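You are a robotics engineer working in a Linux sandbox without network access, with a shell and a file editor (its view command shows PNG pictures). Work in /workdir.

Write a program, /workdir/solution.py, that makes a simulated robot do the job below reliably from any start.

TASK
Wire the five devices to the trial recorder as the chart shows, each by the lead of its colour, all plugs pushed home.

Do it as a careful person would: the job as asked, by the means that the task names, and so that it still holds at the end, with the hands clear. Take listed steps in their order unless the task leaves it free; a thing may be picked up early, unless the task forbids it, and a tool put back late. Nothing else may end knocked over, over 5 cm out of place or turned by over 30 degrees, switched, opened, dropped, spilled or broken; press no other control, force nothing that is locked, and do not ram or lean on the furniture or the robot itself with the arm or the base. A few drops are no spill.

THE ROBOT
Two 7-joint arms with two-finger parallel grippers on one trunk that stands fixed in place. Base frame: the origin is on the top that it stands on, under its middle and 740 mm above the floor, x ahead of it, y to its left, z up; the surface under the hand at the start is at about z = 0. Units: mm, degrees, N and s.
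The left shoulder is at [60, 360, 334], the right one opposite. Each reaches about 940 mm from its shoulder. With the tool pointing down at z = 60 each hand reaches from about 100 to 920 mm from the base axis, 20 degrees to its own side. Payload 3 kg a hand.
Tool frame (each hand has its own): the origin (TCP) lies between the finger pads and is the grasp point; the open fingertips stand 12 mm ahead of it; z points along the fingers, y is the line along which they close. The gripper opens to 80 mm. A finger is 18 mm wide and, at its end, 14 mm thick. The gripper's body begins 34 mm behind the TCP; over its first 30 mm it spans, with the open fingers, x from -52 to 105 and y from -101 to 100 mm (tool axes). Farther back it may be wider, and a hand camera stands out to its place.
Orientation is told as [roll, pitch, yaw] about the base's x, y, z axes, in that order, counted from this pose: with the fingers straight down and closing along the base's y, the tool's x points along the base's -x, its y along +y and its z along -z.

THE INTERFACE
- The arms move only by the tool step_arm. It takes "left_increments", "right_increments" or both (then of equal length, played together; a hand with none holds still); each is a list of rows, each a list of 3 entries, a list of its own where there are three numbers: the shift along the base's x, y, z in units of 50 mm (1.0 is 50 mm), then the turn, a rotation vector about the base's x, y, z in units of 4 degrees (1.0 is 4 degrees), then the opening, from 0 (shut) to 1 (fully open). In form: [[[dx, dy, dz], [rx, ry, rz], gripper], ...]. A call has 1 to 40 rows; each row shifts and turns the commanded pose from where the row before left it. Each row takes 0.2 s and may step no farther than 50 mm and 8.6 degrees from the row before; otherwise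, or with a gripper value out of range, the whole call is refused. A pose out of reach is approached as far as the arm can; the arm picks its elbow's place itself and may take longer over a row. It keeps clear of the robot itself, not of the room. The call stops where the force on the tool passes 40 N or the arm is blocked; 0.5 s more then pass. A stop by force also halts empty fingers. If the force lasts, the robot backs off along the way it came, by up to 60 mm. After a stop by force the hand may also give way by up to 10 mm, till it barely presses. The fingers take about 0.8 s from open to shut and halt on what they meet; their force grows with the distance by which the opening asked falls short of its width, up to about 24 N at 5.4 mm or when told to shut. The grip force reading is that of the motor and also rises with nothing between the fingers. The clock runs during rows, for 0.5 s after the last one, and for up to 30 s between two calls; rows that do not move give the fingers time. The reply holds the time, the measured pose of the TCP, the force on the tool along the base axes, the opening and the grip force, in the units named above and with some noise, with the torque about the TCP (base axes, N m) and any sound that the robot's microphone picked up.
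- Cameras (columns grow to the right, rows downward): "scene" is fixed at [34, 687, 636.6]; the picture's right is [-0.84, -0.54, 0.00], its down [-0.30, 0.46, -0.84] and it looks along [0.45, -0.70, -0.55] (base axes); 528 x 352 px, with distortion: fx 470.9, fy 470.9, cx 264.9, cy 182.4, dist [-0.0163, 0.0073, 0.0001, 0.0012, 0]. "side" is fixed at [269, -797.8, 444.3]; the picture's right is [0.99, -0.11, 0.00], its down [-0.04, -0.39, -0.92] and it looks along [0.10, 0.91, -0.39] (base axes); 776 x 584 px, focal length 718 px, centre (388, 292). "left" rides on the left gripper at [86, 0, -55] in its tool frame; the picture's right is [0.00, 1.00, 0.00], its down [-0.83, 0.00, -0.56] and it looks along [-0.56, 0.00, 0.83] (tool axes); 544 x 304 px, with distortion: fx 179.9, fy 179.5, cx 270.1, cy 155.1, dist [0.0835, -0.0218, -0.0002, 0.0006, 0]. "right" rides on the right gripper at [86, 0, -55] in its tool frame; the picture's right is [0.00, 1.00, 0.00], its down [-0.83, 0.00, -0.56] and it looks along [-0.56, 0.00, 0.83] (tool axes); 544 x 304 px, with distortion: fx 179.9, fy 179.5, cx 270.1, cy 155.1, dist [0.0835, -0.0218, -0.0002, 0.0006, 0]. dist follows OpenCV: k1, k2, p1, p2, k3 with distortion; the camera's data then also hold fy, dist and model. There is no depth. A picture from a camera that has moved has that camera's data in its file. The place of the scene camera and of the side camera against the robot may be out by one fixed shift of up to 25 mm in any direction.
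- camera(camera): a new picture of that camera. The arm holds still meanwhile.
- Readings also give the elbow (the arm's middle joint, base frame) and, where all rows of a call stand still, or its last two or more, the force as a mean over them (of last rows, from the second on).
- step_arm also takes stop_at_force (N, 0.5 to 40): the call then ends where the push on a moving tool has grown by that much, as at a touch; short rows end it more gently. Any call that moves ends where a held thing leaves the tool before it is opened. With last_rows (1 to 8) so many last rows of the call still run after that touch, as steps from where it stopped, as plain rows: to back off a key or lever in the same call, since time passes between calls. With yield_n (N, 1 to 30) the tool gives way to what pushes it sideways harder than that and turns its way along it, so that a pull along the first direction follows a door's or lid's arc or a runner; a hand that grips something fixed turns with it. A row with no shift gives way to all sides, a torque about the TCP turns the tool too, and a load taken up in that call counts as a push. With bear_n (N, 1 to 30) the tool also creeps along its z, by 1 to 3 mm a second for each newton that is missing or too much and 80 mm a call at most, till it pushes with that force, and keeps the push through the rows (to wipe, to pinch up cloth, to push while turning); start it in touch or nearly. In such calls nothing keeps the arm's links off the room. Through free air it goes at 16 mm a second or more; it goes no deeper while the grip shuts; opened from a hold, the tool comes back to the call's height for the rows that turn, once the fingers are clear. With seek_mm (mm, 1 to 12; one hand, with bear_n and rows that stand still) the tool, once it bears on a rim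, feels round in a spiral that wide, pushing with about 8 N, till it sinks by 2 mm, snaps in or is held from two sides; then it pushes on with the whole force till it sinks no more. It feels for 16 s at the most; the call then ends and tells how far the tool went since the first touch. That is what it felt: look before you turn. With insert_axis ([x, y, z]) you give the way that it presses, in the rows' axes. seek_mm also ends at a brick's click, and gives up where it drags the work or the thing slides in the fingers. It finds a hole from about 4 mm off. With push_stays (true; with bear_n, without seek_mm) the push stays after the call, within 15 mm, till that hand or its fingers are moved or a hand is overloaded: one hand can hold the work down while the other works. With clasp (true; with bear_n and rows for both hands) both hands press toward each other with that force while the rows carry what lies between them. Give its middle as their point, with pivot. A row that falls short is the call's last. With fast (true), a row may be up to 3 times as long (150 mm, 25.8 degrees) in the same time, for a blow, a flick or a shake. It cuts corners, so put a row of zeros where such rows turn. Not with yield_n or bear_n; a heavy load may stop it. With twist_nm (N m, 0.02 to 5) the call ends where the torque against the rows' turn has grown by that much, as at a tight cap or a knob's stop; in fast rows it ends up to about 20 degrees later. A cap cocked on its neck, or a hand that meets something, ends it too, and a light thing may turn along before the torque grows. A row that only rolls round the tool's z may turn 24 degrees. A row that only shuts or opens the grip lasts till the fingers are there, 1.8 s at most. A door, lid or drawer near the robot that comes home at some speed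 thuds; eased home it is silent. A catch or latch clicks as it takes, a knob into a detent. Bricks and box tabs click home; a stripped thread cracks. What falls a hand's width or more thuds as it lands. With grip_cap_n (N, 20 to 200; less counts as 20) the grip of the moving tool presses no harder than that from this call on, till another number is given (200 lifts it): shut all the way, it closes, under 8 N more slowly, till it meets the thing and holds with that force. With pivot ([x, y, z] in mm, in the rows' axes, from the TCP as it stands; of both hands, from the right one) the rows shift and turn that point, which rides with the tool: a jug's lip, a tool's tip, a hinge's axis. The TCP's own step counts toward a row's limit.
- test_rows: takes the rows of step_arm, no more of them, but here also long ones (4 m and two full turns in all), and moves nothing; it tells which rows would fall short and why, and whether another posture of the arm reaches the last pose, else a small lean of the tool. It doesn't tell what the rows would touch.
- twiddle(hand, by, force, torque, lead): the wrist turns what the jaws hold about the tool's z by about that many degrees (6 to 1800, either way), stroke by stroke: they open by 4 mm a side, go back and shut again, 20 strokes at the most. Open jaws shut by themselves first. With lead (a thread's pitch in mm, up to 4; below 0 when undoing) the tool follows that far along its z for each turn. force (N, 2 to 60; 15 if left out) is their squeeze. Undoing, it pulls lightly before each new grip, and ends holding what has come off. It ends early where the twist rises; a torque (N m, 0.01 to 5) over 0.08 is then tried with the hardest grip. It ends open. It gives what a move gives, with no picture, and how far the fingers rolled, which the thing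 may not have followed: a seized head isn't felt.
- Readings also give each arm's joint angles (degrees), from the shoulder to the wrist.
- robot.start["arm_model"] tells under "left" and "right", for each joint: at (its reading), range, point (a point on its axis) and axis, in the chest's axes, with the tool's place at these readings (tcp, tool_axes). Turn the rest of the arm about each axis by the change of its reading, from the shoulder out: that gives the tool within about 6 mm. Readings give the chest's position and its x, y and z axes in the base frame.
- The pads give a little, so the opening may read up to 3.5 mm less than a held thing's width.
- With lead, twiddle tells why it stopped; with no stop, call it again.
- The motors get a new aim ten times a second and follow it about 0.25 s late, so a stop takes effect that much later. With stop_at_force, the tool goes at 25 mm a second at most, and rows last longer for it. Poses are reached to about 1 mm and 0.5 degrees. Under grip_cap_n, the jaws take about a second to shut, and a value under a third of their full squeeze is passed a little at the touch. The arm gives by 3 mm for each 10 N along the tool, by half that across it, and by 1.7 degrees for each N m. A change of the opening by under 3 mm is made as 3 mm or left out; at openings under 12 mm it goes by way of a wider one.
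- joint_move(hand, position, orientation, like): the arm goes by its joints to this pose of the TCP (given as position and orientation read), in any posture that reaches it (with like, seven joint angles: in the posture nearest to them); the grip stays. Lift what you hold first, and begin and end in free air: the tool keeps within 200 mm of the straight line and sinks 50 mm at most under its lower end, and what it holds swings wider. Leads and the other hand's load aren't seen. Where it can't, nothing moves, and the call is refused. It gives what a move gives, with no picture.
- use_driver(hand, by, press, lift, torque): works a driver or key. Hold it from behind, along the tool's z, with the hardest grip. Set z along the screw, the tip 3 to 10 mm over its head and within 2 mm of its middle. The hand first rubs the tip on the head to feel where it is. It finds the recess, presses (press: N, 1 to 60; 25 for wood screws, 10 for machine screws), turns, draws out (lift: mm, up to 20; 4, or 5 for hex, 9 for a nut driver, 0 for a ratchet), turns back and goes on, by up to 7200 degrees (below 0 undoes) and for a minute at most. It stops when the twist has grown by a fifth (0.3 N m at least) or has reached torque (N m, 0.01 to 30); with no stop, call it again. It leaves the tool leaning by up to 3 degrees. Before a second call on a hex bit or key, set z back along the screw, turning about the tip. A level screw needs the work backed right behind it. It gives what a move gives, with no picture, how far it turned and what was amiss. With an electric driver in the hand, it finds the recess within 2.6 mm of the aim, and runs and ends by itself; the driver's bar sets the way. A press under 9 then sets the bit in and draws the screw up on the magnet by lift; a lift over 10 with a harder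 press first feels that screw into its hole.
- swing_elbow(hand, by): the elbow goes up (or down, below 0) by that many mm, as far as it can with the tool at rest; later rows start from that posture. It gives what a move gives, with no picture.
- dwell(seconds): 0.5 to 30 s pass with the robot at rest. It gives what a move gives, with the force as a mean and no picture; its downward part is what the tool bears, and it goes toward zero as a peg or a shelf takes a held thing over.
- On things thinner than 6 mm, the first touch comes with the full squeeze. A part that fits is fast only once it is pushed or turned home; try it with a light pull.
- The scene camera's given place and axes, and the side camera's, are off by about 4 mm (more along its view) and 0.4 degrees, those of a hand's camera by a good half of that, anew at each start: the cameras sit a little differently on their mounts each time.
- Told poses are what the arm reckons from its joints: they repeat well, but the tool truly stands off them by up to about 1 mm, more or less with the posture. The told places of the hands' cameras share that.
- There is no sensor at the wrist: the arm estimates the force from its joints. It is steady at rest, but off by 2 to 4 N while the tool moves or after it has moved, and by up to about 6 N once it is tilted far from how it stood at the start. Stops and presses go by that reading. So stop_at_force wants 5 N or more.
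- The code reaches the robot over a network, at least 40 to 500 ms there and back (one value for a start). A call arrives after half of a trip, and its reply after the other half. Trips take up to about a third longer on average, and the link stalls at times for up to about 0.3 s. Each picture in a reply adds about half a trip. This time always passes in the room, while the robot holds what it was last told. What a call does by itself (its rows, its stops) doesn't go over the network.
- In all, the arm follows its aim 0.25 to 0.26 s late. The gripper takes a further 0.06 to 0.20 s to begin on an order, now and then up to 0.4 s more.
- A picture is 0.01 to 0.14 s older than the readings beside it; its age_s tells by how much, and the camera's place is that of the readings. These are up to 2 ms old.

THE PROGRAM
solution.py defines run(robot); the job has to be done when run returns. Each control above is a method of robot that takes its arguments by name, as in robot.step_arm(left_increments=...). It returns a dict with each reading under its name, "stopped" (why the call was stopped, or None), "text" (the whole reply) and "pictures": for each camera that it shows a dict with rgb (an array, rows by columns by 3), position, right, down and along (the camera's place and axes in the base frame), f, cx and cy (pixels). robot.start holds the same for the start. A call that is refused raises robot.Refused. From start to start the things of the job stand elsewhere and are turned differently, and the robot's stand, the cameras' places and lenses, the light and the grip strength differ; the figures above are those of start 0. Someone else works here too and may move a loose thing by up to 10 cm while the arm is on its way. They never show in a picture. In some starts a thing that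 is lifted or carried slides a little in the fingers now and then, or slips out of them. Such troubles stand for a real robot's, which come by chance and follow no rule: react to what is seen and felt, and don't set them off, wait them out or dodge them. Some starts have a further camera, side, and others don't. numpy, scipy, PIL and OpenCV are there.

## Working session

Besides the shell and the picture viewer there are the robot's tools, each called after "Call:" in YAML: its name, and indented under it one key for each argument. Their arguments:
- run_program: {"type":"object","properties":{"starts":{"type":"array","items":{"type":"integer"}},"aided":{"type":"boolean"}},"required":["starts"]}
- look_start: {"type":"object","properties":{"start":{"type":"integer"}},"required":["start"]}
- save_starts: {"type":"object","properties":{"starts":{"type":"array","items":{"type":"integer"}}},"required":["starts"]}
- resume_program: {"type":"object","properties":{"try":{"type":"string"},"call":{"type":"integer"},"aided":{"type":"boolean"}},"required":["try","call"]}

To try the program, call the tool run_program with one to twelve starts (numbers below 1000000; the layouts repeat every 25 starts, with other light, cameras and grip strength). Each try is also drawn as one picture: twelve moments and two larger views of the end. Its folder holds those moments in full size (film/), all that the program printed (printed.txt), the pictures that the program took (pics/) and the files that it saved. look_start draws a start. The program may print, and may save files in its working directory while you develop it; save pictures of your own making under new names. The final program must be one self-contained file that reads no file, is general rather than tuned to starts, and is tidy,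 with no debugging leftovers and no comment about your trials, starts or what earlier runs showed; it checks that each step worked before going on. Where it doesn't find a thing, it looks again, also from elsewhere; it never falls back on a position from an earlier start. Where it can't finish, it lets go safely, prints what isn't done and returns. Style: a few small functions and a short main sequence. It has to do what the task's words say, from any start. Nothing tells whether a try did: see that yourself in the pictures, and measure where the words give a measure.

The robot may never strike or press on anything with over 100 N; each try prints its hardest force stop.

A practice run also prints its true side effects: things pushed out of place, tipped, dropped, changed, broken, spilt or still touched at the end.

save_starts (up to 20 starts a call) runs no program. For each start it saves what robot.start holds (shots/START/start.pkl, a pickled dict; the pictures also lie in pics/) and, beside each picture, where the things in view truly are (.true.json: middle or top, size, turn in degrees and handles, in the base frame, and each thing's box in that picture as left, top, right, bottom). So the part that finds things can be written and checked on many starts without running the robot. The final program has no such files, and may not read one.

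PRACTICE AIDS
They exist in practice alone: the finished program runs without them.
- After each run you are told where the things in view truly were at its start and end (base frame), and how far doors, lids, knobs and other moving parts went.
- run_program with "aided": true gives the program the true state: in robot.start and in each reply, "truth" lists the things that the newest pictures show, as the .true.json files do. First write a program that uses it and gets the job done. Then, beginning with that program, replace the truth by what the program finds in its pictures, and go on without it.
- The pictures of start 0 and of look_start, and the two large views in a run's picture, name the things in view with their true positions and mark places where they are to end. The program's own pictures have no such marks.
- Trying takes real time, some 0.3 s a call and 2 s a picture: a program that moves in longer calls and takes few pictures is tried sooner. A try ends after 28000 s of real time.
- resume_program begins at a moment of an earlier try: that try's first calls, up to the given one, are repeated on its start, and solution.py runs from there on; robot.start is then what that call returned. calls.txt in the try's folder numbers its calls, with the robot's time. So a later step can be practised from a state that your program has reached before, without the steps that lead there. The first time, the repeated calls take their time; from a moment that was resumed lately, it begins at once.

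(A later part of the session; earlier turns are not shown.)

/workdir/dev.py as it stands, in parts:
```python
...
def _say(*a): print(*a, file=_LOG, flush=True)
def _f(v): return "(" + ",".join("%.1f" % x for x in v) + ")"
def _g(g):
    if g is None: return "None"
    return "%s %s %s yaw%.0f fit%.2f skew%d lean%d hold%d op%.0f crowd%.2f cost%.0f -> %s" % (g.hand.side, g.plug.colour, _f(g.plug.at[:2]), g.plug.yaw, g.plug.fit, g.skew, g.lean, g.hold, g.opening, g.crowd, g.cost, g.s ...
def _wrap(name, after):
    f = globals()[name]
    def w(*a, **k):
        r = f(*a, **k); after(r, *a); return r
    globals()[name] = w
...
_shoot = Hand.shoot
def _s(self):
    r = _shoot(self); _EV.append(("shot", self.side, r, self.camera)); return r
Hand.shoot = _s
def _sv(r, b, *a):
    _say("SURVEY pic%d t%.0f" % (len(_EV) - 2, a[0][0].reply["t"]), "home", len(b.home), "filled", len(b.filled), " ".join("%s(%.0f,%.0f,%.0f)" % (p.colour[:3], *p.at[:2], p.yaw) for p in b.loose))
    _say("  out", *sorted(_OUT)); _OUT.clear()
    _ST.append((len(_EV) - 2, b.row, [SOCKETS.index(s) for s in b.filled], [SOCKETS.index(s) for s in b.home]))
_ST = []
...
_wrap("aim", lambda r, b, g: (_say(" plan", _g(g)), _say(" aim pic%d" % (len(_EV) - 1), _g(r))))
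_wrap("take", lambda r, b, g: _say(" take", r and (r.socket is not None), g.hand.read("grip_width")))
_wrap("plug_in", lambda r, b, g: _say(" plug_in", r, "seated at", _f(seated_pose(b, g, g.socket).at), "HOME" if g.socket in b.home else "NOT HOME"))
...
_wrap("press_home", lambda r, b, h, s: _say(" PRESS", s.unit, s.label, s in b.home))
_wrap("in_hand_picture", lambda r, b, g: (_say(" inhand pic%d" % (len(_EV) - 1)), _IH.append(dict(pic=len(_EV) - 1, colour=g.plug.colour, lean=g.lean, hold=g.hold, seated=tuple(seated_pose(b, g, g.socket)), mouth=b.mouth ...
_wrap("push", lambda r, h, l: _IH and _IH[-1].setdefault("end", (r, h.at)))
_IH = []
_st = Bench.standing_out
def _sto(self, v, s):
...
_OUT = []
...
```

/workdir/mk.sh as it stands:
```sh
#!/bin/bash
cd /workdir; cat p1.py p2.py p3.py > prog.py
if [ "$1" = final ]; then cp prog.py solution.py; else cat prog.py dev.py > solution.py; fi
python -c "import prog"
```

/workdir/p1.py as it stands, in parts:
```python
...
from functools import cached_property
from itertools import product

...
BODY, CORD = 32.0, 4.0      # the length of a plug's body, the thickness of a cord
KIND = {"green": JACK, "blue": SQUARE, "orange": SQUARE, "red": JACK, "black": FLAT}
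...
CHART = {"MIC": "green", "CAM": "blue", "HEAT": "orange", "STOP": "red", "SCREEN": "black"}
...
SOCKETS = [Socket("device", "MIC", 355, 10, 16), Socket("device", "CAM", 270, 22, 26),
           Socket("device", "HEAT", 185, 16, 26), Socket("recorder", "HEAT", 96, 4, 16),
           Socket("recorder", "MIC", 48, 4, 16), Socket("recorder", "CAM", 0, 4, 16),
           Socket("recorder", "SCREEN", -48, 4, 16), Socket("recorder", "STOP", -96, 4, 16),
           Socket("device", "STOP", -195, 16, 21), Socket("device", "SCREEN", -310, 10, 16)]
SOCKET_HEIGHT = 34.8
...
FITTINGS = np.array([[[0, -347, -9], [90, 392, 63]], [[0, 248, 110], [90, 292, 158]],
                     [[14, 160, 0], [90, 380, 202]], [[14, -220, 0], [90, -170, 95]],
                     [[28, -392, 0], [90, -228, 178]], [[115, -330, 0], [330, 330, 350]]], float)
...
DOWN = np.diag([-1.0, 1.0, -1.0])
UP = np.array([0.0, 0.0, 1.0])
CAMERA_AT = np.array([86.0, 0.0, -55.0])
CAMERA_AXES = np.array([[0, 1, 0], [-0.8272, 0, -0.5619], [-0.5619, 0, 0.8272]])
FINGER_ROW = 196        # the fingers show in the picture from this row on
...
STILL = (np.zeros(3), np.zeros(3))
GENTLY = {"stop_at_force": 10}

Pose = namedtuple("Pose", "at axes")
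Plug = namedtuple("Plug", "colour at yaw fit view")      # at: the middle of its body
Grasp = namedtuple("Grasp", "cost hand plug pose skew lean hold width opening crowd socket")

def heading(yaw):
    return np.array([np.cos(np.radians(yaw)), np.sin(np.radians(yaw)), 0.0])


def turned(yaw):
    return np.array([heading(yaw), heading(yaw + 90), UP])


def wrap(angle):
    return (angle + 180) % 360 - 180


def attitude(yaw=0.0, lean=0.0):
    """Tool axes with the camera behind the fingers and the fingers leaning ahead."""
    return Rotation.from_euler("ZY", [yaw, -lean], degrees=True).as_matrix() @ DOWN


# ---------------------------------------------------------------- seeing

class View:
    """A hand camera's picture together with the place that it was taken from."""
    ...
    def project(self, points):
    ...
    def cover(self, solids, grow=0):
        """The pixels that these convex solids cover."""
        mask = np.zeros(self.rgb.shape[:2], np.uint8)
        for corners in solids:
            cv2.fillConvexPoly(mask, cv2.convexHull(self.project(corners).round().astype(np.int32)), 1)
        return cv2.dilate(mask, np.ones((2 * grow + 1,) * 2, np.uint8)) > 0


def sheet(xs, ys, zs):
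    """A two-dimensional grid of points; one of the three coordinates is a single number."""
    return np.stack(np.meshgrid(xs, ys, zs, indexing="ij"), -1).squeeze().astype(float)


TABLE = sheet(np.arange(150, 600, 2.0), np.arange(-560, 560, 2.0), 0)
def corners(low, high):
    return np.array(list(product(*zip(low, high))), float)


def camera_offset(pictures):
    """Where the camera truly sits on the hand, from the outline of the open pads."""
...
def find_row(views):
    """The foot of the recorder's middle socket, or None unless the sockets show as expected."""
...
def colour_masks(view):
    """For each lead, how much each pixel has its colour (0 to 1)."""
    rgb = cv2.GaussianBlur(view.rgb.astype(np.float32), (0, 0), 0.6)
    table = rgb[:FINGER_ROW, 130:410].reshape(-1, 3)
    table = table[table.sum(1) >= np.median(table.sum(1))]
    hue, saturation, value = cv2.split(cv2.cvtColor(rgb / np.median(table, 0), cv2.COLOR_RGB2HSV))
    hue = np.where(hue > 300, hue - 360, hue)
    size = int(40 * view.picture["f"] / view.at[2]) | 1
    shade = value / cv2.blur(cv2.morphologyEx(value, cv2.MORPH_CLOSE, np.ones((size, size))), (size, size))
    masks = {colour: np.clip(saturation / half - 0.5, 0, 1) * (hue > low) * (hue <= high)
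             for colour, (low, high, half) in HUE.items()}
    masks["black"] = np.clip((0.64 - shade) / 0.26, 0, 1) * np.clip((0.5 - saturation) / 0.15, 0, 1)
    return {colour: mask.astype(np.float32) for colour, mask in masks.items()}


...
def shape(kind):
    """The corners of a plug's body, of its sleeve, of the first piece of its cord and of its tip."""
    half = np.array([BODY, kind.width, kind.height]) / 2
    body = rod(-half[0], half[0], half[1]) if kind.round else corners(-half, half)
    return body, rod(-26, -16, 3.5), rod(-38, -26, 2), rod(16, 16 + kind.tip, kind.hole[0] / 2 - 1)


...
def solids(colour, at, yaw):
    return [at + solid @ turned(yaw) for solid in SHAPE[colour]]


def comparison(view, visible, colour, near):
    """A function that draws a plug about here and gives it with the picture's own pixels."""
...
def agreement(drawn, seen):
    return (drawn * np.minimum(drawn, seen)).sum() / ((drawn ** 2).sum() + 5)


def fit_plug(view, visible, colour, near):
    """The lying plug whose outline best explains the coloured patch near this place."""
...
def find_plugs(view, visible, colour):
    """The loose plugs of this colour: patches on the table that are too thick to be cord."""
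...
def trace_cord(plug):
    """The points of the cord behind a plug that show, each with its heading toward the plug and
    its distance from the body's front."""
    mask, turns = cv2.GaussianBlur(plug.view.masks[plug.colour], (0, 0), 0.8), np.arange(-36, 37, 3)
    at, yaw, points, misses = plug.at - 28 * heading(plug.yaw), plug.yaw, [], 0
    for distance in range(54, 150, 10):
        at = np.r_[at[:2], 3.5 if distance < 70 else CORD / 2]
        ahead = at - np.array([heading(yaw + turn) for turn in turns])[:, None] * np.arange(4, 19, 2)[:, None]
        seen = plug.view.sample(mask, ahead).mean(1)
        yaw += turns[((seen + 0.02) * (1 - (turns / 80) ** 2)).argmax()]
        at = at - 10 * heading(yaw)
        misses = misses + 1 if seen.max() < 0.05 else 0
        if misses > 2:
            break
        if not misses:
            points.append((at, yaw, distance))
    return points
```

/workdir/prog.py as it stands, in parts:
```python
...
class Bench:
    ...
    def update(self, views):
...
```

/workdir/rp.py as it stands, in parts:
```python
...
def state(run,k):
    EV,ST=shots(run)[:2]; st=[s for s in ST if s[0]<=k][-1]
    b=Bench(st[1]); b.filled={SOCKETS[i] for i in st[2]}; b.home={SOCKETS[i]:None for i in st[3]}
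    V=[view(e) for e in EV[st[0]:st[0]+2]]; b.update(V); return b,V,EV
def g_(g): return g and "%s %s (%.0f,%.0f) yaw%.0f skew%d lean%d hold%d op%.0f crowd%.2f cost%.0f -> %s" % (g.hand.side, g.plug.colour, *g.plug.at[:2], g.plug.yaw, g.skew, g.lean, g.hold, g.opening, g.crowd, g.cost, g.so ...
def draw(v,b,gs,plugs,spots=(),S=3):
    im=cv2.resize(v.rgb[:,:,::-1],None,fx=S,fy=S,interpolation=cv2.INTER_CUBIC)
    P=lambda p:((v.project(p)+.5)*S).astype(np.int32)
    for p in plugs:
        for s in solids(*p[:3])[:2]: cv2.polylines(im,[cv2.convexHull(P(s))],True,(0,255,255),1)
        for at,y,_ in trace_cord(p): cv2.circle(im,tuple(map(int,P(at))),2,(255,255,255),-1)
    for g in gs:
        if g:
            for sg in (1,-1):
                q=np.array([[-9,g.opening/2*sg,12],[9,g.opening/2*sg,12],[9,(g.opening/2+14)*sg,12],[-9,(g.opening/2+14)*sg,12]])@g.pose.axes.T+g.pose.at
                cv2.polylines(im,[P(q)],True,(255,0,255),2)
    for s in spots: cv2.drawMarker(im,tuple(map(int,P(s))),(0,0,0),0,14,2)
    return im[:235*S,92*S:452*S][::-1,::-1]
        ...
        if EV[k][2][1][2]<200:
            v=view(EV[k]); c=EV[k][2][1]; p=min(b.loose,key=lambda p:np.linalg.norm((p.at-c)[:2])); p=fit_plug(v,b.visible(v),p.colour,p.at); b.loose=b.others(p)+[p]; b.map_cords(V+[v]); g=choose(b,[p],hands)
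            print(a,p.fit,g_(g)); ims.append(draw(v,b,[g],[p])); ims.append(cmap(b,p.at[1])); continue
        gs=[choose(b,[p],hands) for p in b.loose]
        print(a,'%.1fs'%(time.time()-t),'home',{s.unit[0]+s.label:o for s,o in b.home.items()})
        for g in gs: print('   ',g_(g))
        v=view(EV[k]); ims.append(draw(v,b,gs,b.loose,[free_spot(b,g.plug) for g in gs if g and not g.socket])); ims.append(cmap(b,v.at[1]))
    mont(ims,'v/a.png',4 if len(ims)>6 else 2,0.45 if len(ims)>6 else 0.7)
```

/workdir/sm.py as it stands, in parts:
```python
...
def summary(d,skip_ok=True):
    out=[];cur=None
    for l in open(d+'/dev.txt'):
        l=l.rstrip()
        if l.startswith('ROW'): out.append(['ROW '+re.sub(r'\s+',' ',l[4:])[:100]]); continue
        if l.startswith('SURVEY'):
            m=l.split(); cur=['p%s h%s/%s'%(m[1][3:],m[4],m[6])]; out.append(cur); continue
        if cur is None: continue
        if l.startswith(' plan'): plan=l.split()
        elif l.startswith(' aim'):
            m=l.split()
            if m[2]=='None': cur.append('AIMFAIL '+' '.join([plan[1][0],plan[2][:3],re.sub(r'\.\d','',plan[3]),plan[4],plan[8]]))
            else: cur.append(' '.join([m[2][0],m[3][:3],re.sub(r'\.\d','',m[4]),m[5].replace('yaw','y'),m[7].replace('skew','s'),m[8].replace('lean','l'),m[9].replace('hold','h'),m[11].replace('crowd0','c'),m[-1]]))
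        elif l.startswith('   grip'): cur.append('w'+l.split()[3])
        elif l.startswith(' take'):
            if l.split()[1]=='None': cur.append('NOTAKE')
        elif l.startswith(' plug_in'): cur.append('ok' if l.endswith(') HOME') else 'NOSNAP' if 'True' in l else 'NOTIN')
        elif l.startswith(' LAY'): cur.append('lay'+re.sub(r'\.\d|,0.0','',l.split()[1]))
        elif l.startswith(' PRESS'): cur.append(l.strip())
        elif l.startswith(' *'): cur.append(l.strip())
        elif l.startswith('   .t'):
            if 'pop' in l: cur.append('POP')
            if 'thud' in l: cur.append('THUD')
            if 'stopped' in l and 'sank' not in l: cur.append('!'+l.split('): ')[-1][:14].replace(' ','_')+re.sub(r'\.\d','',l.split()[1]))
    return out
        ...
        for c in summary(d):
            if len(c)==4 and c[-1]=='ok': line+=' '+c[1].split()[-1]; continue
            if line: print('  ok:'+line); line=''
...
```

```bash
cd /workdir && mkdir -p old && cp p1.py p2.py p3.py dev.py old/ && python - <<'E'
import re
s=open('p1.py').read()
s=s.replace("from itertools import product","from itertools import combinations, permutations, product")
s=s.replace('''Grasp = namedtuple("Grasp", "cost hand plug pose skew lean hold width opening crowd socket")''',
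'''# A grasp is direct if the plug can go into its socket as it is held; else it is only laid elsewhere.
Grasp = namedtuple("Grasp", "cost hand plug pose skew lean hold width opening socket direct")''')
s=s.replace('''def wrap(angle):''','''def bearing(direction):
    return np.degrees(np.arctan2(direction[1], direction[0]))


def wrap(angle):''')
s=s.replace('''Pose = namedtuple("Pose", "at axes")
''','')
s=s.replace('''# ---------------------------------------------------------------- seeing
''','''class Pose(namedtuple("Pose", "at axes")):
    @property
    def yaw(self):
        return bearing(np.cross(self.axes[:, 1], UP))

    def moved(self, by):
        return Pose(self.at + by, self.axes)


# ---------------------------------------------------------------- seeing
''')
s=s.replace('''    masks = {colour: np.clip(saturation / half - 0.5, 0, 1) * (hue > low) * (hue <= high)''','''    vivid = saturation * np.minimum(1, value / 0.5) ** 2
    masks = {colour: np.clip(vivid / half - 0.5, 0, 1) * (hue > low) * (hue <= high)''')
s=s.replace("for distance in range(54, 150, 10):","for distance in range(54, 230, 10):")
open('p1.py','w').write(s)
E
cat > p2.py <<'E'


# ---------------------------------------------------------------- moving

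class Hand:
    """One arm with its gripper and its camera."""

    def __init__(self, robot, side):
        self.robot, self.side, self.sign = robot, side, 1 if side == "left" else -1
        self.reply, self.opening, self.camera, self.heard = robot.start, 80.0, CAMERA_AT, ""

    def read(self, name):
        return np.array(self.reply[f"{self.side}_{name}"], float)

    @property
    def at(self):
        return self.read("position")

    @property
    def pose(self):
        return Pose(self.at, Rotation.from_euler("xyz", self.read("orientation"), degrees=True).as_matrix() @ DOWN)

    def play(self, steps, **options):
        """Runs these (shift, turn) steps and tells whether nothing stopped them."""
        rows = [[(shift / 50).tolist(), (turn / 4).tolist(), self.opening / 80] for shift, turn in steps]
        for first in range(0, len(rows), 40):
            self.reply = self.robot.step_arm(**{f"{self.side}_increments": rows[first:first + 40]}, **options)
            self.heard += self.reply.get("heard", "")
            if self.reply["stopped"]:
                return False
        return True

    def go(self, *poses, step=45, **options):
        steps = []
        for start, end in zip((self.pose, *poses), poses):
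            shift, turn = end.at - start.at, Rotation.from_matrix(end.axes @ start.axes.T).as_rotvec(degrees=True)
            count = int(max(np.linalg.norm(shift) / step, np.linalg.norm(turn) / 8)) + 1
            steps += [(shift / count, turn / count)] * count + [STILL]
        return self.play(steps + [STILL], **options)

    def shift(self, by, **options):
        return self.play([(np.array(by, float), np.zeros(3)), STILL, STILL], **options)

    def set_opening(self, opening):
        self.opening = float(opening)
        self.play([STILL] * 3)

    def place(self, picture, pose):
        return View(picture, pose.at + pose.axes @ self.camera, CAMERA_AXES @ pose.axes.T)

    def shoot(self):
        return self.robot.camera(camera=self.side)["pictures"][self.side], self.pose

    def look(self):
        return self.place(*self.shoot())

    def unfold(self, pose):
        """Goes to a pose in free air by the joints, in the posture most like the arm's first one."""
        angles = Rotation.from_matrix(pose.axes @ DOWN).as_euler("xyz", degrees=True)
        try:
            self.reply = self.robot.joint_move(hand=self.side, position=pose.at.tolist(), orientation=angles.tolist(),
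                                               like=self.robot.start[f"{self.side}_joint angles"])
        except self.robot.Refused:
            return
        self.play([STILL] * 2)

    def rise(self, x, y, z=280, lean=-20):
        """Goes to a place over the hand's own side of the table."""
        pose = Pose(np.array([x, self.sign * y, z], float), attitude(0, lean))
        self.go(pose)
        if z > 250 and abs(self.read("joint angles")[[2, 4]]).max() > 55:
            self.unfold(pose)

    def strain(self, pose):
        """A cost for poses too near the shoulder, too far from it, or with the wrist turned too far."""
        arm = pose.at - 207 * pose.axes[:, 2] - [60, 360 * self.sign, 334]
        cost = 7 * np.maximum(0, 295 - np.hypot(arm[..., 0], arm[..., 1])) + 0.05 * abs(arm[..., 1])
        cost += 20 * np.maximum(0, np.linalg.norm(arm, axis=-1) - 750)
        return cost + 8 * np.maximum(0, abs(pose.yaw - bearing(arm.T).T) - 110)


def hand_points(opening):
    """Points all over the gripper, in the tool's axes."""
    side = opening / 2
    finger = np.r_[sheet([-9, 0, 9], [side, side + 14], [12, 0, -12]).reshape(-1, 3),
                   sheet([-9, 9], side + 30, [-14, -22]).reshape(-1, 3)]
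    return np.r_[finger, finger * [1, -1, 1], GRIPPER_BODY]


GRIPPER_BODY = np.concatenate([sheet(*axes).reshape(-1, 3) for axes in (
    ([-25, 25], np.linspace(-102, 102, 11), [-34, -64, -94]), ([-52, -38], [-20, 0, 20], [-34, -52, -70, -88, -104]),
    ([70, 105], [-25, 25], [-50, -80]), ([-45, 45], [-45, 0, 45], [-130, -180]))])


def clearance(points, boxes):
    """The least distance of these points from boxes given by middle, axes and half size."""
    middles, axes, halves = boxes
    inside = np.einsum("bij,pbj->pbi", axes, points[:, None] - middles)
    return (abs(inside) - halves).max(2).min()


# ---------------------------------------------------------------- the state of the job

def sockets_for(colour):
    return [socket for socket in SOCKETS if CHART[socket.label] == colour]


def on_table(chart, points):
    """The values of a map of the table under these points."""
    cells = (points[..., :2] - TABLE[0, 0, :2]) / 2
    return map_coordinates(chart, np.moveaxis(cells, -1, 0), order=1)


class Bench:
    """The row of sockets, which of them hold a plug, and the plugs that still lie loose."""

    def __init__(self, row):
        self.row, self.filled, self.loose, self.views, self.cords = row, [], [], [], {}
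        self.home = {}      # for each plug that snapped in: how far out it looked just after
        self.tried = []     # the grasps that have not led to a plug in a socket

    def mouth(self, socket):
        return self.row + [0, socket.along, SOCKET_HEIGHT]

    def seat(self, socket):
        return self.mouth(socket) - [BODY / 2, 0, 0]

    def free(self, colour):
        return [socket for socket in sockets_for(colour) if socket not in self.filled]

    def others(self, plug):
        return [other for other in self.loose if other.colour != plug.colour or np.linalg.norm(other.at - plug.at) > 12]

    def obstacles(self, plug):
        boxes = [(box.mean(0) + self.row, np.eye(3), np.ptp(box, axis=0) / 2) for box in FITTINGS]
        boxes += [(self.mouth(s) - [22, 0, 0], np.eye(3), [22, 10, 8]) for s in self.filled]
        boxes += [(other.at, turned(other.yaw), np.array([BODY, *KIND[other.colour][:2]]) / 2) for other in self.others(plug)]
        return [np.array(part) for part in zip(*boxes)]

    def visible(self, view):
        """The pixels in which a loose plug could show."""
        hidden = view.cover([corners(*box) for box in FITTINGS[:4] + self.row])
        for socket in self.filled:
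            hidden |= view.cover(solids(CHART[socket.label], self.seat(socket), 0)[:2], 2)
        hidden[FINGER_ROW:] = True
        return ~hidden

    def standing_out(self, view, socket):
        """How far the socket's plug stands out of it, or None if there is no plug in it."""
        colour, seat = CHART[socket.label], self.seat(socket)
        outs = np.arange(-5, KIND[colour].tip + 14, 0.5)
        draw = comparison(view, np.ones(view.rgb.shape[:2], bool), colour, seat - [KIND[colour].tip / 2, 0, 0])
        fits = [agreement(*draw(seat - [out, 0, 0], 0)) for out in outs]
        out = outs[np.argmax(fits)]
        return out if max(fits) > 0.55 and out < KIND[colour].tip + 3 else None

    def check_sockets(self, views):
        """Notes which sockets hold a plug, and strikes off the plugs that are no longer home."""
        outs = {s: self.standing_out(min(views, key=lambda v: np.linalg.norm(v.at - self.seat(s))), s) for s in SOCKETS}
        self.filled = [socket for socket in SOCKETS if outs[socket] is not None]
        first = {s: outs[s] if out is None else out for s, out in self.home.items() if s in self.filled}
        self.home = {s: out for s, out in first.items() if outs[s] <= min(out + 2, 4.5)}

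    def find_loose(self, views):
        self.loose = []
        for colour in KIND:
            seen = [plug for view in views if self.free(colour) for plug in find_plugs(view, self.visible(view), colour)]
            seen.sort(key=lambda plug: np.linalg.norm(plug.view.at - plug.at) / 500 - plug.fit)
            apart = [a for i, a in enumerate(seen) if all(np.linalg.norm(a.at - b.at) > 17 for b in seen[:i])]
            self.loose += apart[:len(self.free(colour))]
        self.views = views
        self.map_cords(views)

    def map_cords(self, views):
        """For each lead, a map of where its cord lies or hangs, as far as all these views agree."""
        heights = np.arange(3, 34, 6)
        votes = {colour: np.full((len(heights), *TABLE.shape[:2]), np.nan, np.float32) for colour in KIND}
        for view in views:
            visible, close = self.visible(view), view.at[2] < 200
            grow = 5 if close else 2
            plugs = view.cover([solid for plug in self.loose for solid in solids(*plug[:3])], grow)
            places = [view.project(TABLE + height * UP).astype(np.float32) for height in heights]
            for colour, mask in view.masks.items():
                seen = 2 * cv2.medianBlur(mask, 5) - 0.7 if close else mask * (2.5 if colour == "black" else 6) - 0.3
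                seen = cv2.dilate(seen.clip(0, 1), np.ones((3, 3) if close else (2, 2)))
                own = view.cover([solid for plug in self.loose if plug.colour == colour for solid in solids(*plug[:3])], grow)
                seen[~visible | own | plugs & ((seen < 0.5) | (colour == "black"))] = np.nan
                for layer, uv in zip(votes[colour], places):
                    np.fmin(layer, cv2.remap(seen, uv, None, cv2.INTER_NEAREST, borderValue=np.nan), out=layer)
        self.cords = {colour: np.nan_to_num(layers[:1 if len(self.free(colour)) == 2 else None]).max(0)
                      for colour, layers in votes.items()}

    def clutter(self, plug, with_own_cord=False):
        """A map of what else there is on the table."""
        chart = np.max([cord for colour, cord in self.cords.items() if with_own_cord or colour != plug.colour], 0)
        seated = [(CHART[socket.label], self.seat(socket), 0) for socket in self.filled]
        for other in self.others(plug) + seated:
            for solid in solids(*other[:3]):
                cells = (solid[:, 1::-1] - TABLE[0, 0, 1::-1]) / 2
                cv2.fillConvexPoly(chart, cv2.convexHull(cells.round().astype(np.int32)), 1)
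        return chart

    def course(self, colour):
        """Points along the line on which a lead will lie once both of its plugs are in."""
        a, b = (self.mouth(socket) - [45, 0, 0] for socket in sockets_for(colour))
        bend = (a + b) / 2 - [np.sqrt(190 ** 2 - ((a - b)[1] / 2) ** 2), 0, 0]
        return np.r_[np.linspace(a, bend, 20), np.linspace(bend, b, 20)][:, :2]

    def shuts_in(self, socket, plug):
        """Whether a plug in this socket would keep the fingers from this loose one."""
        return plug.at[0] > self.row[0] - 80 and abs(plug.at[1] - self.mouth(socket)[1]) < 38


# ---------------------------------------------------------------- choosing a grasp

def pinch(between, yaw, lean):
    """The pose whose fingers close on this point with their tips just off the table."""
    height = 12 * np.cos(np.radians(lean)) + 9 * np.sin(np.radians(lean)) + min(1.5, between[2] / 4)
    axes = attitude(yaw, lean)
    return Pose(between + axes[:, 2] * (height - between[2]) / axes[2, 2], axes)


def lane(bench, pose, height=75):
    """The pose raised and drawn back to where the hand can move along the row and turn."""
    x = bench.row[0] - 66 - min(70, abs(pose.yaw))
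    return Pose(np.array([min(pose.at[0], x), pose.at[1], height]), pose.axes)


def handles(plug):
    """Where a plug can be held: the point, the heading and width there, the distance from the
    body's front, and the hand's turns against that heading and its leans that will do."""
    for hold in (11, 16, 21, 26):
        skews = (0, -12, 12, -28, 28, 180) if hold == 16 else (0, -12, 12)
        yield plug.at - (hold - BODY / 2) * heading(plug.yaw), plug.yaw, KIND[plug.colour].width, hold, skews, (10, 16, 22, 27)
    for at, yaw, hold in trace_cord(plug):
        yield at, yaw, CORD, hold, (0, -25, 25, -50, 50, 180), (6,)


def crowding(chart, pose, width, opening):
    """A cost for cords under the fingers, and a higher one for a cord that crosses between them."""
    def strips(along, across):
        return on_table(chart, np.array([sheet(along, side * across, 10) for side in (1, -1)]) @ pose.axes.T + pose.at)

    under = strips(np.linspace(-11, 11, 9), np.linspace(width / 2, opening / 2 + 14, 12)).mean()
    crossing = strips(np.linspace(-13, 13, 14), width / 2 + np.array([3, 5, 7])).max((1, 2)).min()
    return 300 * np.tanh(under / 0.15) + 500 * crossing


def grasps(bench, plug, hands):
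    """All ways to take this plug that keep the hand clear of everything rigid, each with a cost."""
    boxes, charts = bench.obstacles(plug), {own: bench.clutter(plug, own) for own in (False, True)}
    for between, along, width, hold, skews, leans in handles(plug):
        for skew, lean, spare in product(skews, leans, (6, 13)):
            yaw, slant = wrap(along + skew), abs(np.sin(np.radians(skew)))
            pose, opening = pinch(between, yaw, lean), max(13, width + spare + 34 * slant)
            points = hand_points(opening) @ pose.axes.T + pose.at
            above = points + 20 * UP
            room = clearance(np.r_[points, above, above + (lane(bench, pose).at - pose.at - 20 * UP) / 2], boxes)
            if room < 2 or abs(yaw) > 100:
                continue
            cost = crowding(charts[width != CORD], pose, width, opening) * (3 if width == CORD else 1)
            cost += 250 * slant + 12 * max(0, 7 - room) + 2 * lean + 3 * abs(hold - 16) - 3 * spare
            cost += max(0, abs(yaw) - 45) + 200 * (skew == 180) + 100 * (width == CORD)
            cost += 250 * sum(np.linalg.norm(old.pose.at - pose.at) < 6 for old in bench.tried)
            for hand in hands:
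                yield Grasp(cost + hand.strain(pose), hand, plug, pose, skew, lean, hold, width, opening, None, False)


def seated_pose(bench, grasp, socket):
    """Where the hand stands when the plug that it took is home in this socket."""
    rise = grasp.pose.at[2] - grasp.plug.at[2]
    back = grasp.hold + rise * np.tan(np.radians(grasp.lean))
    return Pose(bench.mouth(socket) + [-back, 0, rise], attitude(0, grasp.lean))


def cheapest(options):
    return min(options, default=None, key=lambda option: option.cost)


def best_grasp(bench, ways, socket, direct=True):
    """The best of these ways for a plug that is meant for this socket."""
    moves = sum(CHART[socket.label] == old.plug.colour and not old.direct for old in bench.tried)
    options = [way._replace(cost=way.cost + 500 + 100 * moves, socket=socket) for way in ways]
    for way in ways:
        if direct and way.skew != 180 and way.width != CORD and way.lean >= socket.lean and way.hold >= socket.hold:
            cost = way.cost + way.hand.strain(seated_pose(bench, way, socket))
            options.append(way._replace(cost=cost, socket=socket, direct=True))
    return cheapest(options)


# ---------------------------------------------------------------- choosing the next plug

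def burial(bench, colour, plug):
    """A cost for what the finished lead of this colour would do to a loose plug of another."""
    distance = np.linalg.norm(bench.course(colour) - plug.at[:2], axis=1).min()
    shut_in = any(bench.shuts_in(socket, plug) for socket in bench.free(colour))
    return 400 * shut_in + 300 * np.clip((45 - distance) / 25, 0, 1)


def lead_costs(bench):
    """For each lead, what it costs to do it next; one that is begun is to be finished first."""
    colours = [colour for colour in KIND if bench.free(colour)]
    harm = {(a, b): sum(burial(bench, a, plug) for plug in bench.loose if plug.colour == b) for a, b in permutations(colours, 2)}
    costs = dict.fromkeys(colours, np.inf)
    for order in permutations(colours):
        costs[order[0]] = min(costs[order[0]], sum(harm[pair] for pair in combinations(order, 2)))
    return {colour: cost + 1500 * len(bench.free(colour)) + 100 * sum(old.plug.colour == colour for old in bench.tried)
            for colour, cost in costs.items()}


def end_cost(bench, plug, socket):
    """A cost for dragging the lead's other plug along, or for crossing over it."""
    for other in bench.others(plug):
        if other.colour == plug.colour:
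            side, goal = np.sign(plug.at[1] - other.at[1]), bench.mouth(socket)[1]
            crossed = socket != max(sockets_for(plug.colour), key=lambda s: side * s.along)
            over = np.clip(45 - side * (goal - other.at[1]), 0, 100)
            return 900 * crossed + 5 * over + 0.6 * abs(goal - plug.at[1]) + 400 * bench.shuts_in(socket, other)
    return 0


def choose(bench, hands):
    """The next grasp: on the plug whose turn it is, or first on one that it would shut in."""
    costs, options = lead_costs(bench), []
    ways = [list(grasps(bench, plug, hands)) for plug in bench.loose]
    for plug, found in zip(bench.loose, ways):
        for socket in bench.free(plug.colour) if found else ():
            grasp = best_grasp(bench, found, socket)
            options.append(grasp._replace(cost=grasp.cost + costs[plug.colour] + end_cost(bench, plug, socket)))
    grasp = cheapest(options)
    for plug, found in zip(bench.loose, ways):
        if found and grasp.direct and plug is not grasp.plug and bench.shuts_in(grasp.socket, plug):
            socket = min(bench.free(plug.colour), key=lambda s: abs(bench.mouth(s)[1] - plug.at[1]))
            rescue = best_grasp(bench, found, socket, direct=False)
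            if rescue.cost < 1100:
                return rescue
    return grasp


def free_spot(bench, hands, grasp):
    """A bare place near the plug and well away from the row, from which a hand can bring it to its socket."""
    plug, leaning = grasp.plug, attitude(0, max(10, grasp.socket.lean))
    cost = 3000 * cv2.GaussianBlur(bench.clutter(plug), (0, 0), 9) + np.linalg.norm(TABLE - plug.at, axis=2)
    cost += 8 * np.maximum(0, TABLE[..., 0] - bench.row[0] + 115) + 0.3 * np.linalg.norm(TABLE - bench.mouth(grasp.socket), axis=2)
    cost += np.min([hand.strain(Pose(TABLE, leaning)) + hand.strain(Pose(bench.seat(grasp.socket), leaning)) for hand in hands], 0)
    for colour in KIND:
        if colour != plug.colour and len(bench.free(colour)) <= len(bench.free(plug.colour)) and bench.free(colour):
            distance = np.linalg.norm(TABLE[:, :, None, :2] - bench.course(colour), axis=3).min(2)
            cost += 2 * np.maximum(0, 45 - distance)
    return TABLE[np.unravel_index(cost.argmin(), cost.shape)]


def way_out(bench, grasp):
    """The pose in which the held plug has been drawn back from under all that lies over it."""
    plug, tip = grasp.plug, BODY / 2 + KIND[grasp.plug.colour].tip
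    depths = np.arange(-4, grasp.hold + KIND[plug.colour].tip, 2.0)
    front = sheet(tip - depths, [-14, -7, 0, 7, 14], 0) @ turned(plug.yaw) + plug.at
    covered = depths[on_table(bench.clutter(plug), front).max(1) > 0.5]
    back = np.clip(covered.max(initial=0) + 8, 90 * (grasp.hold > 70), 110)
    return grasp.pose.moved(6 * UP - back * heading(grasp.pose.yaw - grasp.skew * (grasp.skew == 180 or grasp.width == CORD)))
E
cat > p3.py <<'E'


# ---------------------------------------------------------------- handling one plug

def hover(bench, grasp):
    """Brings the hand over the grasp, with the plug in sight of its camera."""
    hand, ahead = grasp.hand, heading(grasp.pose.yaw)
    at = grasp.pose.at + max(0, (grasp.plug.at - grasp.pose.at) @ ahead - 35) * ahead
    pose = lane(bench, Pose(at, attitude(grasp.pose.yaw, max(10, grasp.lean))))
    hand.opening = grasp.opening
    hand.go(Pose(pose.at + 70 * UP, attitude(grasp.pose.yaw)), pose)
    if np.linalg.norm(hand.at - pose.at) > 4 and not hand.reply["stopped"]:
        hand.unfold(pose)


def aim(bench, grasp):
    """Corrects the grasp from a close look; None if the plug isn't there any more."""
    hand, plug = grasp.hand, grasp.plug
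    for _ in range(3):
        hover(bench, grasp)
        if grasp.hold > 110:
            return grasp
        view = hand.look()
        seen = fit_plug(view, bench.visible(view), plug.colour, grasp.plug.at)
        if seen.fit < 0.7 or np.linalg.norm(seen.at - plug.at) > 12:
            return None
        bench.loose = bench.others(plug) + [seen]
        bench.map_cords(bench.views + [view])
        hovered, grasp = grasp, best_grasp(bench, list(grasps(bench, seen, [hand])), grasp.socket, grasp.direct)
        if grasp is None or abs(wrap(seen.yaw - hovered.plug.yaw)) < 20:
            return grasp
    return None


def tip_over(grasp):
    """Nudges a plug that lies on its narrow side so that it falls flat."""
    hand = grasp.hand
    hand.set_opening(36)
    pose, side = hand.pose, heading(grasp.pose.yaw + 90) * (1 if grasp.pose.yaw > 0 else -1)
    hand.go(pose.moved(11 * side + 7 * UP), pose.moved(31 * side + 19 * UP), step=4, **GENTLY)


def take(bench, grasp):
    """Takes the plug and lifts it. Gives the grasp as it came out, or None with the hand empty."""
    hand, pose, kind = grasp.hand, grasp.pose, KIND[grasp.plug.colour]
    hand.opening = grasp.opening
    hand.go(lane(bench, pose), pose.moved(20 * UP), step=25)
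    hand.go(pose, step=8, stop_at_force=14)
    if np.linalg.norm(hand.at - pose.at) < 4:
        hand.set_opening(0)
        width = hand.read("grip_width")
        if max(1.2, grasp.width - 2.8) < width < (5.6 if grasp.width == CORD else grasp.width - 0.5 * kind.round):
            grasp = grasp._replace(pose=Pose(hand.at, pose.axes))
            out = way_out(bench, grasp)
            if hand.go(out, lane(bench, out, 90 if grasp.direct else 25 if grasp.hold > 70 else 45), step=20, **GENTLY):
                return grasp
            hand.go(Pose(np.r_[(hand.at + pose.at)[:2] / 2, pose.at[2] + 3], pose.axes), step=10, **GENTLY)
        elif grasp.width != CORD and abs(width - kind.height + 0.7) < 1.2 and not kind.round:
            tip_over(grasp)
    let_go(bench, hand, grasp.opening)
    return None


def let_go(bench, hand, opening):
    """Opens the fingers and rises; if they catch on a cord, goes down again and tries further aside."""
    hand.set_opening(opening)
    low = hand.pose.moved([-6, 0, 22])
    for aside in ([0, 0, 0], [-40, 40, 0], [-40, -40, 0]):
        if hand.go(low.moved(aside), lane(bench, low.moved(aside), 130), step=25, stop_at_force=8):
            return
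        hand.go(lane(bench, low, 55), step=25, **GENTLY)
        hand.set_opening(0 if hand.opening else opening)


def lay(bench, grasp, spot):
    """Lays the plug down on this spot, turned toward the row as far as the wrist allows."""
    hand, flip = grasp.hand, 180 * (grasp.skew == 180)
    yaw = -80 * np.sign(grasp.plug.yaw) if flip else 0
    between = spot - (grasp.hold - BODY / 2) * heading(yaw + flip) + min(grasp.width / 2, grasp.plug.at[2]) * UP
    pose = pinch(between, yaw, grasp.lean)
    if grasp.hold > 70:
        pose = Pose(np.r_[hand.at[:2], pose.at[2]], hand.pose.axes)
    elif not hand.go(lane(bench, pose, max(hand.at[2], 45)), step=20, **GENTLY):
        pose = lane(bench, Pose(0.8 * hand.at + 0.2 * grasp.pose.at, hand.pose.axes), pose.at[2])
    hand.go(pose.moved(2 * UP), step=10, **GENTLY)
    let_go(bench, hand, grasp.width + 10)


def push(hand, limit):
    """Pushes toward the row in small steps, giving way sideways; True once the plug snaps."""
    while "snap" not in hand.reply.get("heard", ""):
        force = hand.read("ft_force")
        if force[0] < -28 or hand.at[0] > limit or not hand.shift([2.5, *(0.2 * force[1:])]):
            return "snap" in hand.reply.get("heard", "")
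    return True


def plug_in(bench, grasp):
    """Carries the plug to its socket, feels it in and pushes; False if it is still in the hand."""
    hand, socket, kind = grasp.hand, grasp.socket, KIND[grasp.plug.colour]
    seated = seated_pose(bench, grasp, socket)
    ready = seated.moved([-kind.tip - 6, 0, 0])
    if not hand.go(lane(bench, ready, 90), lane(bench, ready, ready.at[2]), step=20, **GENTLY):
        return False
    hand.go(ready, step=20)
    hand.go(ready)
    if hand.read("grip_width") < kind.width - 4:
        return False
    hand.play([STILL] * 2, bear_n=14, seek_mm=5, insert_axis=[1, 0, 0])
    engaged = hand.at[0] > seated.at[0] - kind.tip + 2.5 and np.linalg.norm((hand.at - seated.at)[1:]) < 4.5
    snapped = push(hand, seated.at[0] + 7) if engaged else "snap" in hand.reply.get("heard", "")
    hand.shift([0.3 * min(hand.read("ft_force")[0], 0), 0, 0])
    if not (engaged or snapped):
        hand.go(ready.moved([-4, 0, 0]), lane(bench, ready), step=15)
        return False
    if snapped:
        bench.home[socket] = None
    let_go(bench, hand, kind.width + 12)
    return True


def press_home(bench, hands, socket):
    """Pushes a plug that sits in its socket from behind, the fingers on either side of its sleeve."""
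    stop = Pose(bench.mouth(socket) + [-44, 0, 6], attitude(0, 22))
    hand = min(hands, key=lambda h: h.strain(stop))
    behind = stop.moved([-KIND[CHART[socket.label]].tip / 2 - 6, 0, 0])
    make_way(hands, hand)
    hand.opening = 24
    hand.go(lane(bench, behind, 150), lane(bench, behind), step=25)
    if hand.go(behind, step=10, **GENTLY):
        hand.set_opening(10)
        hand.go(stop, step=5, stop_at_force=6)
        if push(hand, stop.at[0] + 4) or abs(hand.at[0] - stop.at[0]) < 2:
            bench.home[socket] = None
        hand.go(behind, step=10)
    let_go(bench, hand, 24)


def handle(bench, hands, grasp):
    """Plugs the chosen plug in, or else lays it where it can be taken better."""
    make_way(hands, grasp.hand)
    aimed = aim(bench, grasp)
    bench.tried.append(aimed or grasp)
    held = aimed and take(bench, aimed)
    if held and held.direct and plug_in(bench, held):
        bench.tried = [old for old in bench.tried if old.plug.colour != held.plug.colour]
    elif held:
        lay(bench, held, free_spot(bench, hands, held))


# ---------------------------------------------------------------- the main sequence

def make_way(hands, busy):
    for hand in hands:
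        if hand is not busy:
            hand.rise(410, 440, 300)


def look_for_row(hands):
    """Calibrates the cameras on pictures taken along the row, and finds the row in them."""
    shots = {hand: [] for hand in hands}
    for x, z in ((430, 125), (400, 140), (370, 125)):
        for hand in hands:
            make_way(hands, hand)
            hand.rise(x - 30, 330)
            shots[hand].append(hand.shoot())
            for y in (330, 190, 50):
                hand.rise(x, y, z, 5)
                shots[hand].append(hand.shoot())
            hand.camera = CAMERA_AT + camera_offset([shot[0] for shot in shots[hand]])
        row = find_row([hand.place(*shot) for hand in hands for shot in shots[hand][-3:]])
        if row is not None:
            return row
    return None


def look_over(hands, outlook):
    for hand in sorted(hands, key=lambda h: h.at[2]):
        hand.opening = 80.0
        hand.rise(*outlook)
    return [hand.look() for hand in hands]


def survey(bench, hands):
    """Finds all ten plugs, from further places if need be, and checks that the seated ones are still home."""
    views, seated = look_over(hands, OUTLOOKS[0]), len(bench.home)
    bench.check_sockets(views)
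    if any("pop" in hand.heard for hand in hands) and len(bench.home) == seated:
        bench.home.clear()
    for hand in hands:
        hand.heard = ""
    bench.find_loose(views)
    for outlook in OUTLOOKS[1:]:
        if len(bench.filled) + len(bench.loose) < len(SOCKETS):
            bench.find_loose(bench.views + look_over(hands, outlook))


def run(robot):
    hands = [Hand(robot, "left"), Hand(robot, "right")]
    row = look_for_row(hands)
    if row is None:
        print("Not done: the sockets were not found, so nothing is wired.")
        return
    bench = Bench(row)
    survey(bench, hands)
    for _ in range(26):
        unsure = [socket for socket in bench.filled if socket not in bench.home]
        if unsure:
            press_home(bench, hands, unsure[0])
        elif bench.loose and (grasp := choose(bench, hands)):
            handle(bench, hands, grasp)
        else:
            break
        survey(bench, hands)
    for socket in SOCKETS:
        if socket not in bench.home:
            print(f"Not done: the {CHART[socket.label]} plug is not home in the {socket.unit}'s {socket.label} socket.")
E
python - <<'E'
s=open('/workdir/p1.py').read()
s=s.replace('''GENTLY = {"stop_at_force": 10}
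''','''GENTLY = {"stop_at_force": 10}
# Where each hand goes to look over the table: ahead, to its own side, up, and its lean.
OUTLOOKS = [(410, 190, 280, -20), (390, 130, 180, -5), (400, 340, 180, -5)]
''')
open('/workdir/p1.py','w').write(s)
s=open('/workdir/dev.py').read()
s=s.replace('op%.0f crowd%.2f cost%.0f -> %s','op%.0f c%d cost%.0f -> %s').replace('g.opening, g.crowd, g.cost, g.socket and g.socket.unit[:3] + g.socket.label)','g.opening, _crowd(g), g.cost, ("" if g.direct else "~") + g.socket.unit[:3] + g.socket.label)')
s=s.replace('def _g(g):','_B = []\ndef _crowd(g): return crowding(_B[0].clutter(g.plug, g.width != CORD), g.pose, g.width, g.opening)\ndef _g(g):')
s=s.replace('''    r = _shoot(self); _EV.append(("shot", self.side, r, self.camera)); return r''','''    r = _shoot(self); _EV.append(("shot", self.side, (r[0], *r[1]), self.camera)); return r''')
s=s.replace('''    _say("SURVEY pic%d t%.0f" % (len(_EV) - 2, a[0][0].reply["t"])''','''    _B[:] = [b]
    _say("SURVEY pic%d t%.0f" % (len(_EV) - len(b.views), a[0][0].reply["t"])''')
s=s.replace('_ST.append((len(_EV) - 2, b.row,','_ST.append((len(_EV) - len(b.views), b.row,').replace('''    _say("  out", *sorted(_OUT)); _OUT.clear()''','''    _say("  out", *sorted(o for o in _OUT if "None" not in o)); _OUT.clear()
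    if len(b.views) > 2: _say(" * views%d found%d" % (len(b.views), len(b.loose) + len(b.filled)))''')
s=s.replace('r and (r.socket is not None)','r and r.direct')
i=s.index('_wrap("in_hand_picture"'); j=s.index('_st = Bench.standing_out')
s=s[:i]+'_wrap("tip_over", lambda r, g: _say(" * TIP"))\n_wrap("way_out", lambda r, b, g: np.linalg.norm(r.at - g.pose.at) > 15 and _say(" * back%d" % np.linalg.norm(r.at - g.pose.at)))\n_IH = []\n_un = Hand.unfold\ndef _u(self, p):\n    _say(" * unfold%d" % p.at[2]); _un(self, p)\nHand.unfold = _u\n'+s[j:]
open('/workdir/dev.py','w').write(s)
s=open('/workdir/sm.py').read()
s=s.replace("m[11].replace('crowd0','c')","m[11]")
s=s.replace("elif l.startswith(' *'): cur.append(l.strip())","elif l.startswith(' *'): cur.append(l.strip()[2:])")
s=s.replace("if len(c)==4 and c[-1]=='ok': line+=' '+c[1].split()[-1]; continue","if c[-1]=='ok' and all(x.startswith(('back','unfold2')) for x in c[3:-1]) and c[2][0]=='w' and c[1][1]==' ': line+=' '+c[1].split()[-1]+('*' if int(c[1].split()[-2][1:])>150 else ''); continue")
s=s.replace("if l.startswith('ROW'): out.append(['ROW '+re.sub(r'\\s+',' ',l[4:])[:100]]); continue","if l.startswith('ROW'): continue")
s=s.replace("l.split('): ')[-1][:14].replace(' ','_')","l.split('): ')[-1][4:9].replace(' ','_')")
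open('/workdir/sm.py','w').write(s)
s=open('/workdir/rp.py').read()
s=s.replace("b=Bench(st[1]); b.filled={SOCKETS[i] for i in st[2]}; b.home={SOCKETS[i]:None for i in st[3]}","b=Bench(st[1]); b.home={SOCKETS[i]:None for i in st[3]}")
s=s.replace("b.update(V); return","b.check_sockets(V); b.find_loose(V); return")
s=s.replace("op%.0f crowd%.2f cost%.0f -> %s","op%.0f cost%.0f -> %s").replace("g.opening, g.crowd, g.cost, g.socket and g.socket.unit[:3] + g.socket.label)",'g.opening, g.cost, ("" if g.direct else "~")+g.socket.unit[:3] + g.socket.label)')
s=s.replace("g=choose(b,[p],hands)\n","g=one(b,p)\n").replace("gs=[choose(b,[p],hands) for p in b.loose]","gs=[one(b,p) for p in b.loose]; print('  CHOICE',g_(choose(b,hands)),{k:int(v) for k,v in lead_costs(b).items()})")
s=s.replace("[free_spot(b,g.plug) for g in gs if g and not g.socket]","[free_spot(b,hands,g) for g in gs if g and not g.direct]")
s=s.replace("def draw(v","def one(b,p):\n    w=list(grasps(b,p,hands)); return cheapest([best_grasp(b,w,s) for s in b.free(p.colour)]) if w else None\ndef draw(v")
open('/workdir/rp.py','w').write(s)
E
./mk.sh && cat > t5.py <<'E'
from rp import *
for s in range(12):
    t=time.time(); b,V,EV=state('013_start%d'%s,8); t1=time.time(); g=choose(b,hands); c=lead_costs(b); m=min(c.values())
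    print(s,len(b.loose),len(b.filled),'%.1f %.1f'%(t1-t,time.time()-t1),g_(g),{k[:3]:int(v-m) for k,v in c.items()}, '' if g.direct else free_spot(b,hands,g)[:2])
E
python t5.py; python rp.py 013_start2:54 013_start6:53 013_start0:40 013_start4:46 | cut -c1-170
```

```text
0 10 0 2.0 4.3 right black (452,-190) yaw-27 skew0 lean22 hold16 op34 cost4100 -> devSCREEN {'gre': 0, 'blu': 500, 'ora': 458, 'red': 400, 'bla': 0} 
1 10 0 2.0 4.2 left green (434,177) yaw21 skew0 lean10 hold16 op28 cost3215 -> recMIC {'gre': 0, 'blu': 466, 'ora': 919, 'red': 587, 'bla': 0} 
2 10 0 1.8 3.9 left green (349,28) yaw-9 skew0 lean10 hold16 op28 cost4471 -> recMIC {'gre': 0, 'blu': 167, 'ora': 201, 'red': 0, 'bla': 994} 
3 10 0 2.1 4.9 left green (400,76) yaw-26 skew0 lean10 hold16 op28 cost3201 -> recMIC {'gre': 0, 'blu': 1291, 'ora': 424, 'red': 423, 'bla': 700} 
4 10 0 1.9 4.5 right black (418,-183) yaw-32 skew0 lean10 hold16 op34 cost4294 -> recSCREEN {'gre': 751, 'blu': 850, 'ora': 0, 'red': 254, 'bla': 0} 
5 10 0 1.9 4.9 right black (426,-200) yaw-19 skew0 lean10 hold16 op27 cost3643 -> devSCREEN {'gre': 404, 'blu': 0, 'ora': 677, 'red': 50, 'bla': 0} 
6 10 0 2.2 4.2 right black (362,-107) yaw23 skew0 lean10 hold16 op34 cost3516 -> recSCREEN {'gre': 0, 'blu': 0, 'ora': 468, 'red': 391, 'bla': 0} 
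7 10 0 2.1 4.7 left green (384,113) yaw14 skew0 lean10 hold16 op28 cost3485 -> recMIC {'gre': 0, 'blu': 412, 'ora': 1096, 'red': 696, 'bla': 0} 
8 10 0 2.0 5.1 right black (388,-79) yaw-4 skew0 lean10 hold16 op34 cost3764 -> recSCREEN {'gre': 272, 'blu': 987, 'ora': 0, 'red': 399, 'bla': 0} 
9 10 0 2.0 4.8 right black (451,-121) yaw-15 skew0 lean10 hold16 op34 cost4962 -> recSCREEN {'gre': 653, 'blu': 111, 'ora': 0, 'red': 686, 'bla': 0} 
10 10 0 2.0 3.8 left green (417,146) yaw-8 skew0 lean10 hold16 op28 cost3529 -> recMIC {'gre': 0, 'blu': 262, 'ora': 514, 'red': 0, 'bla': 319} 
11 10 0 2.0 4.7 left green (421,197) yaw-20 skew0 lean10 hold16 op28 cost3759 -> recMIC {'gre': 0, 'blu': 582, 'ora': 323, 'red': 0, 'bla': 548} 
  CHOICE right blue (273,253) yaw56 skew0 lean22 hold26 op30 cost1602 -> devCAM {'blue': 1500, 'black': 3000}
013_start2:54 2.4s home {'rMIC': np.float64(-0.5), 'dMIC': np.float64(-1.0), 'dSTOP': np.float64(-2.5), 'rSTOP': np.float64(-1.0), 'rHEAT': np.float64(-2.5), 'dHEAT': np.
    right blue (273,253) yaw56 skew0 lean22 hold26 op30 cost102 -> devCAM
    right black (334,-167) yaw7 skew0 lean10 hold16 op34 cost271 -> devSCREEN
    left black (339,-214) yaw5 skew0 lean10 hold16 op34 cost842 -> recSCREEN
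  CHOICE right black (366,-183) yaw-14 skew0 lean10 hold16 op34 cost1751 -> devSCREEN {'black': 1500}
013_start6:53 1.0s home {'rHEAT': np.float64(-1.5), 'dCAM': np.float64(0.0), 'rCAM': np.float64(1.5), 'dHEAT': np.float64(0.0), 'dMIC': np.float64(0.0), 'rMIC': np.float6
    right black (366,-183) yaw-14 skew0 lean10 hold16 op34 cost251 -> devSCREEN
  CHOICE left green (347,185) yaw33 skew0 lean10 hold16 op28 cost3385 -> devMIC {'green': 3000}
013_start0:40 1.8s home {'rSTOP': np.float64(-2.0), 'dSCREEN': np.float64(-1.5), 'rSCREEN': np.float64(-2.0), 'dSTOP': np.float64(-4.0), 'dCAM': np.float64(0.5), 'rCAM': 
    left green (347,185) yaw33 skew0 lean10 hold16 op28 cost283 -> devMIC
    left green (368,119) yaw19 skew-12 lean10 hold16 op35 cost375 -> devMIC
  CHOICE left green (360,9) yaw-26 skew0 lean10 hold16 op28 cost1810 -> recMIC {'green': 1500, 'black': 1500}
013_start4:46 1.4s home {'rSCREEN': np.float64(0.0), 'dHEAT': np.float64(-2.5), 'rHEAT': np.float64(-4.0), 'dCAM': np.float64(-2.0), 'rCAM': np.float64(0.5), 'rSTOP': np.
    left green (360,9) yaw-26 skew0 lean10 hold16 op28 cost310 -> recMIC
    right black (396,-222) yaw-42 skew0 lean10 hold16 op34 cost765 -> devSCREEN
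```

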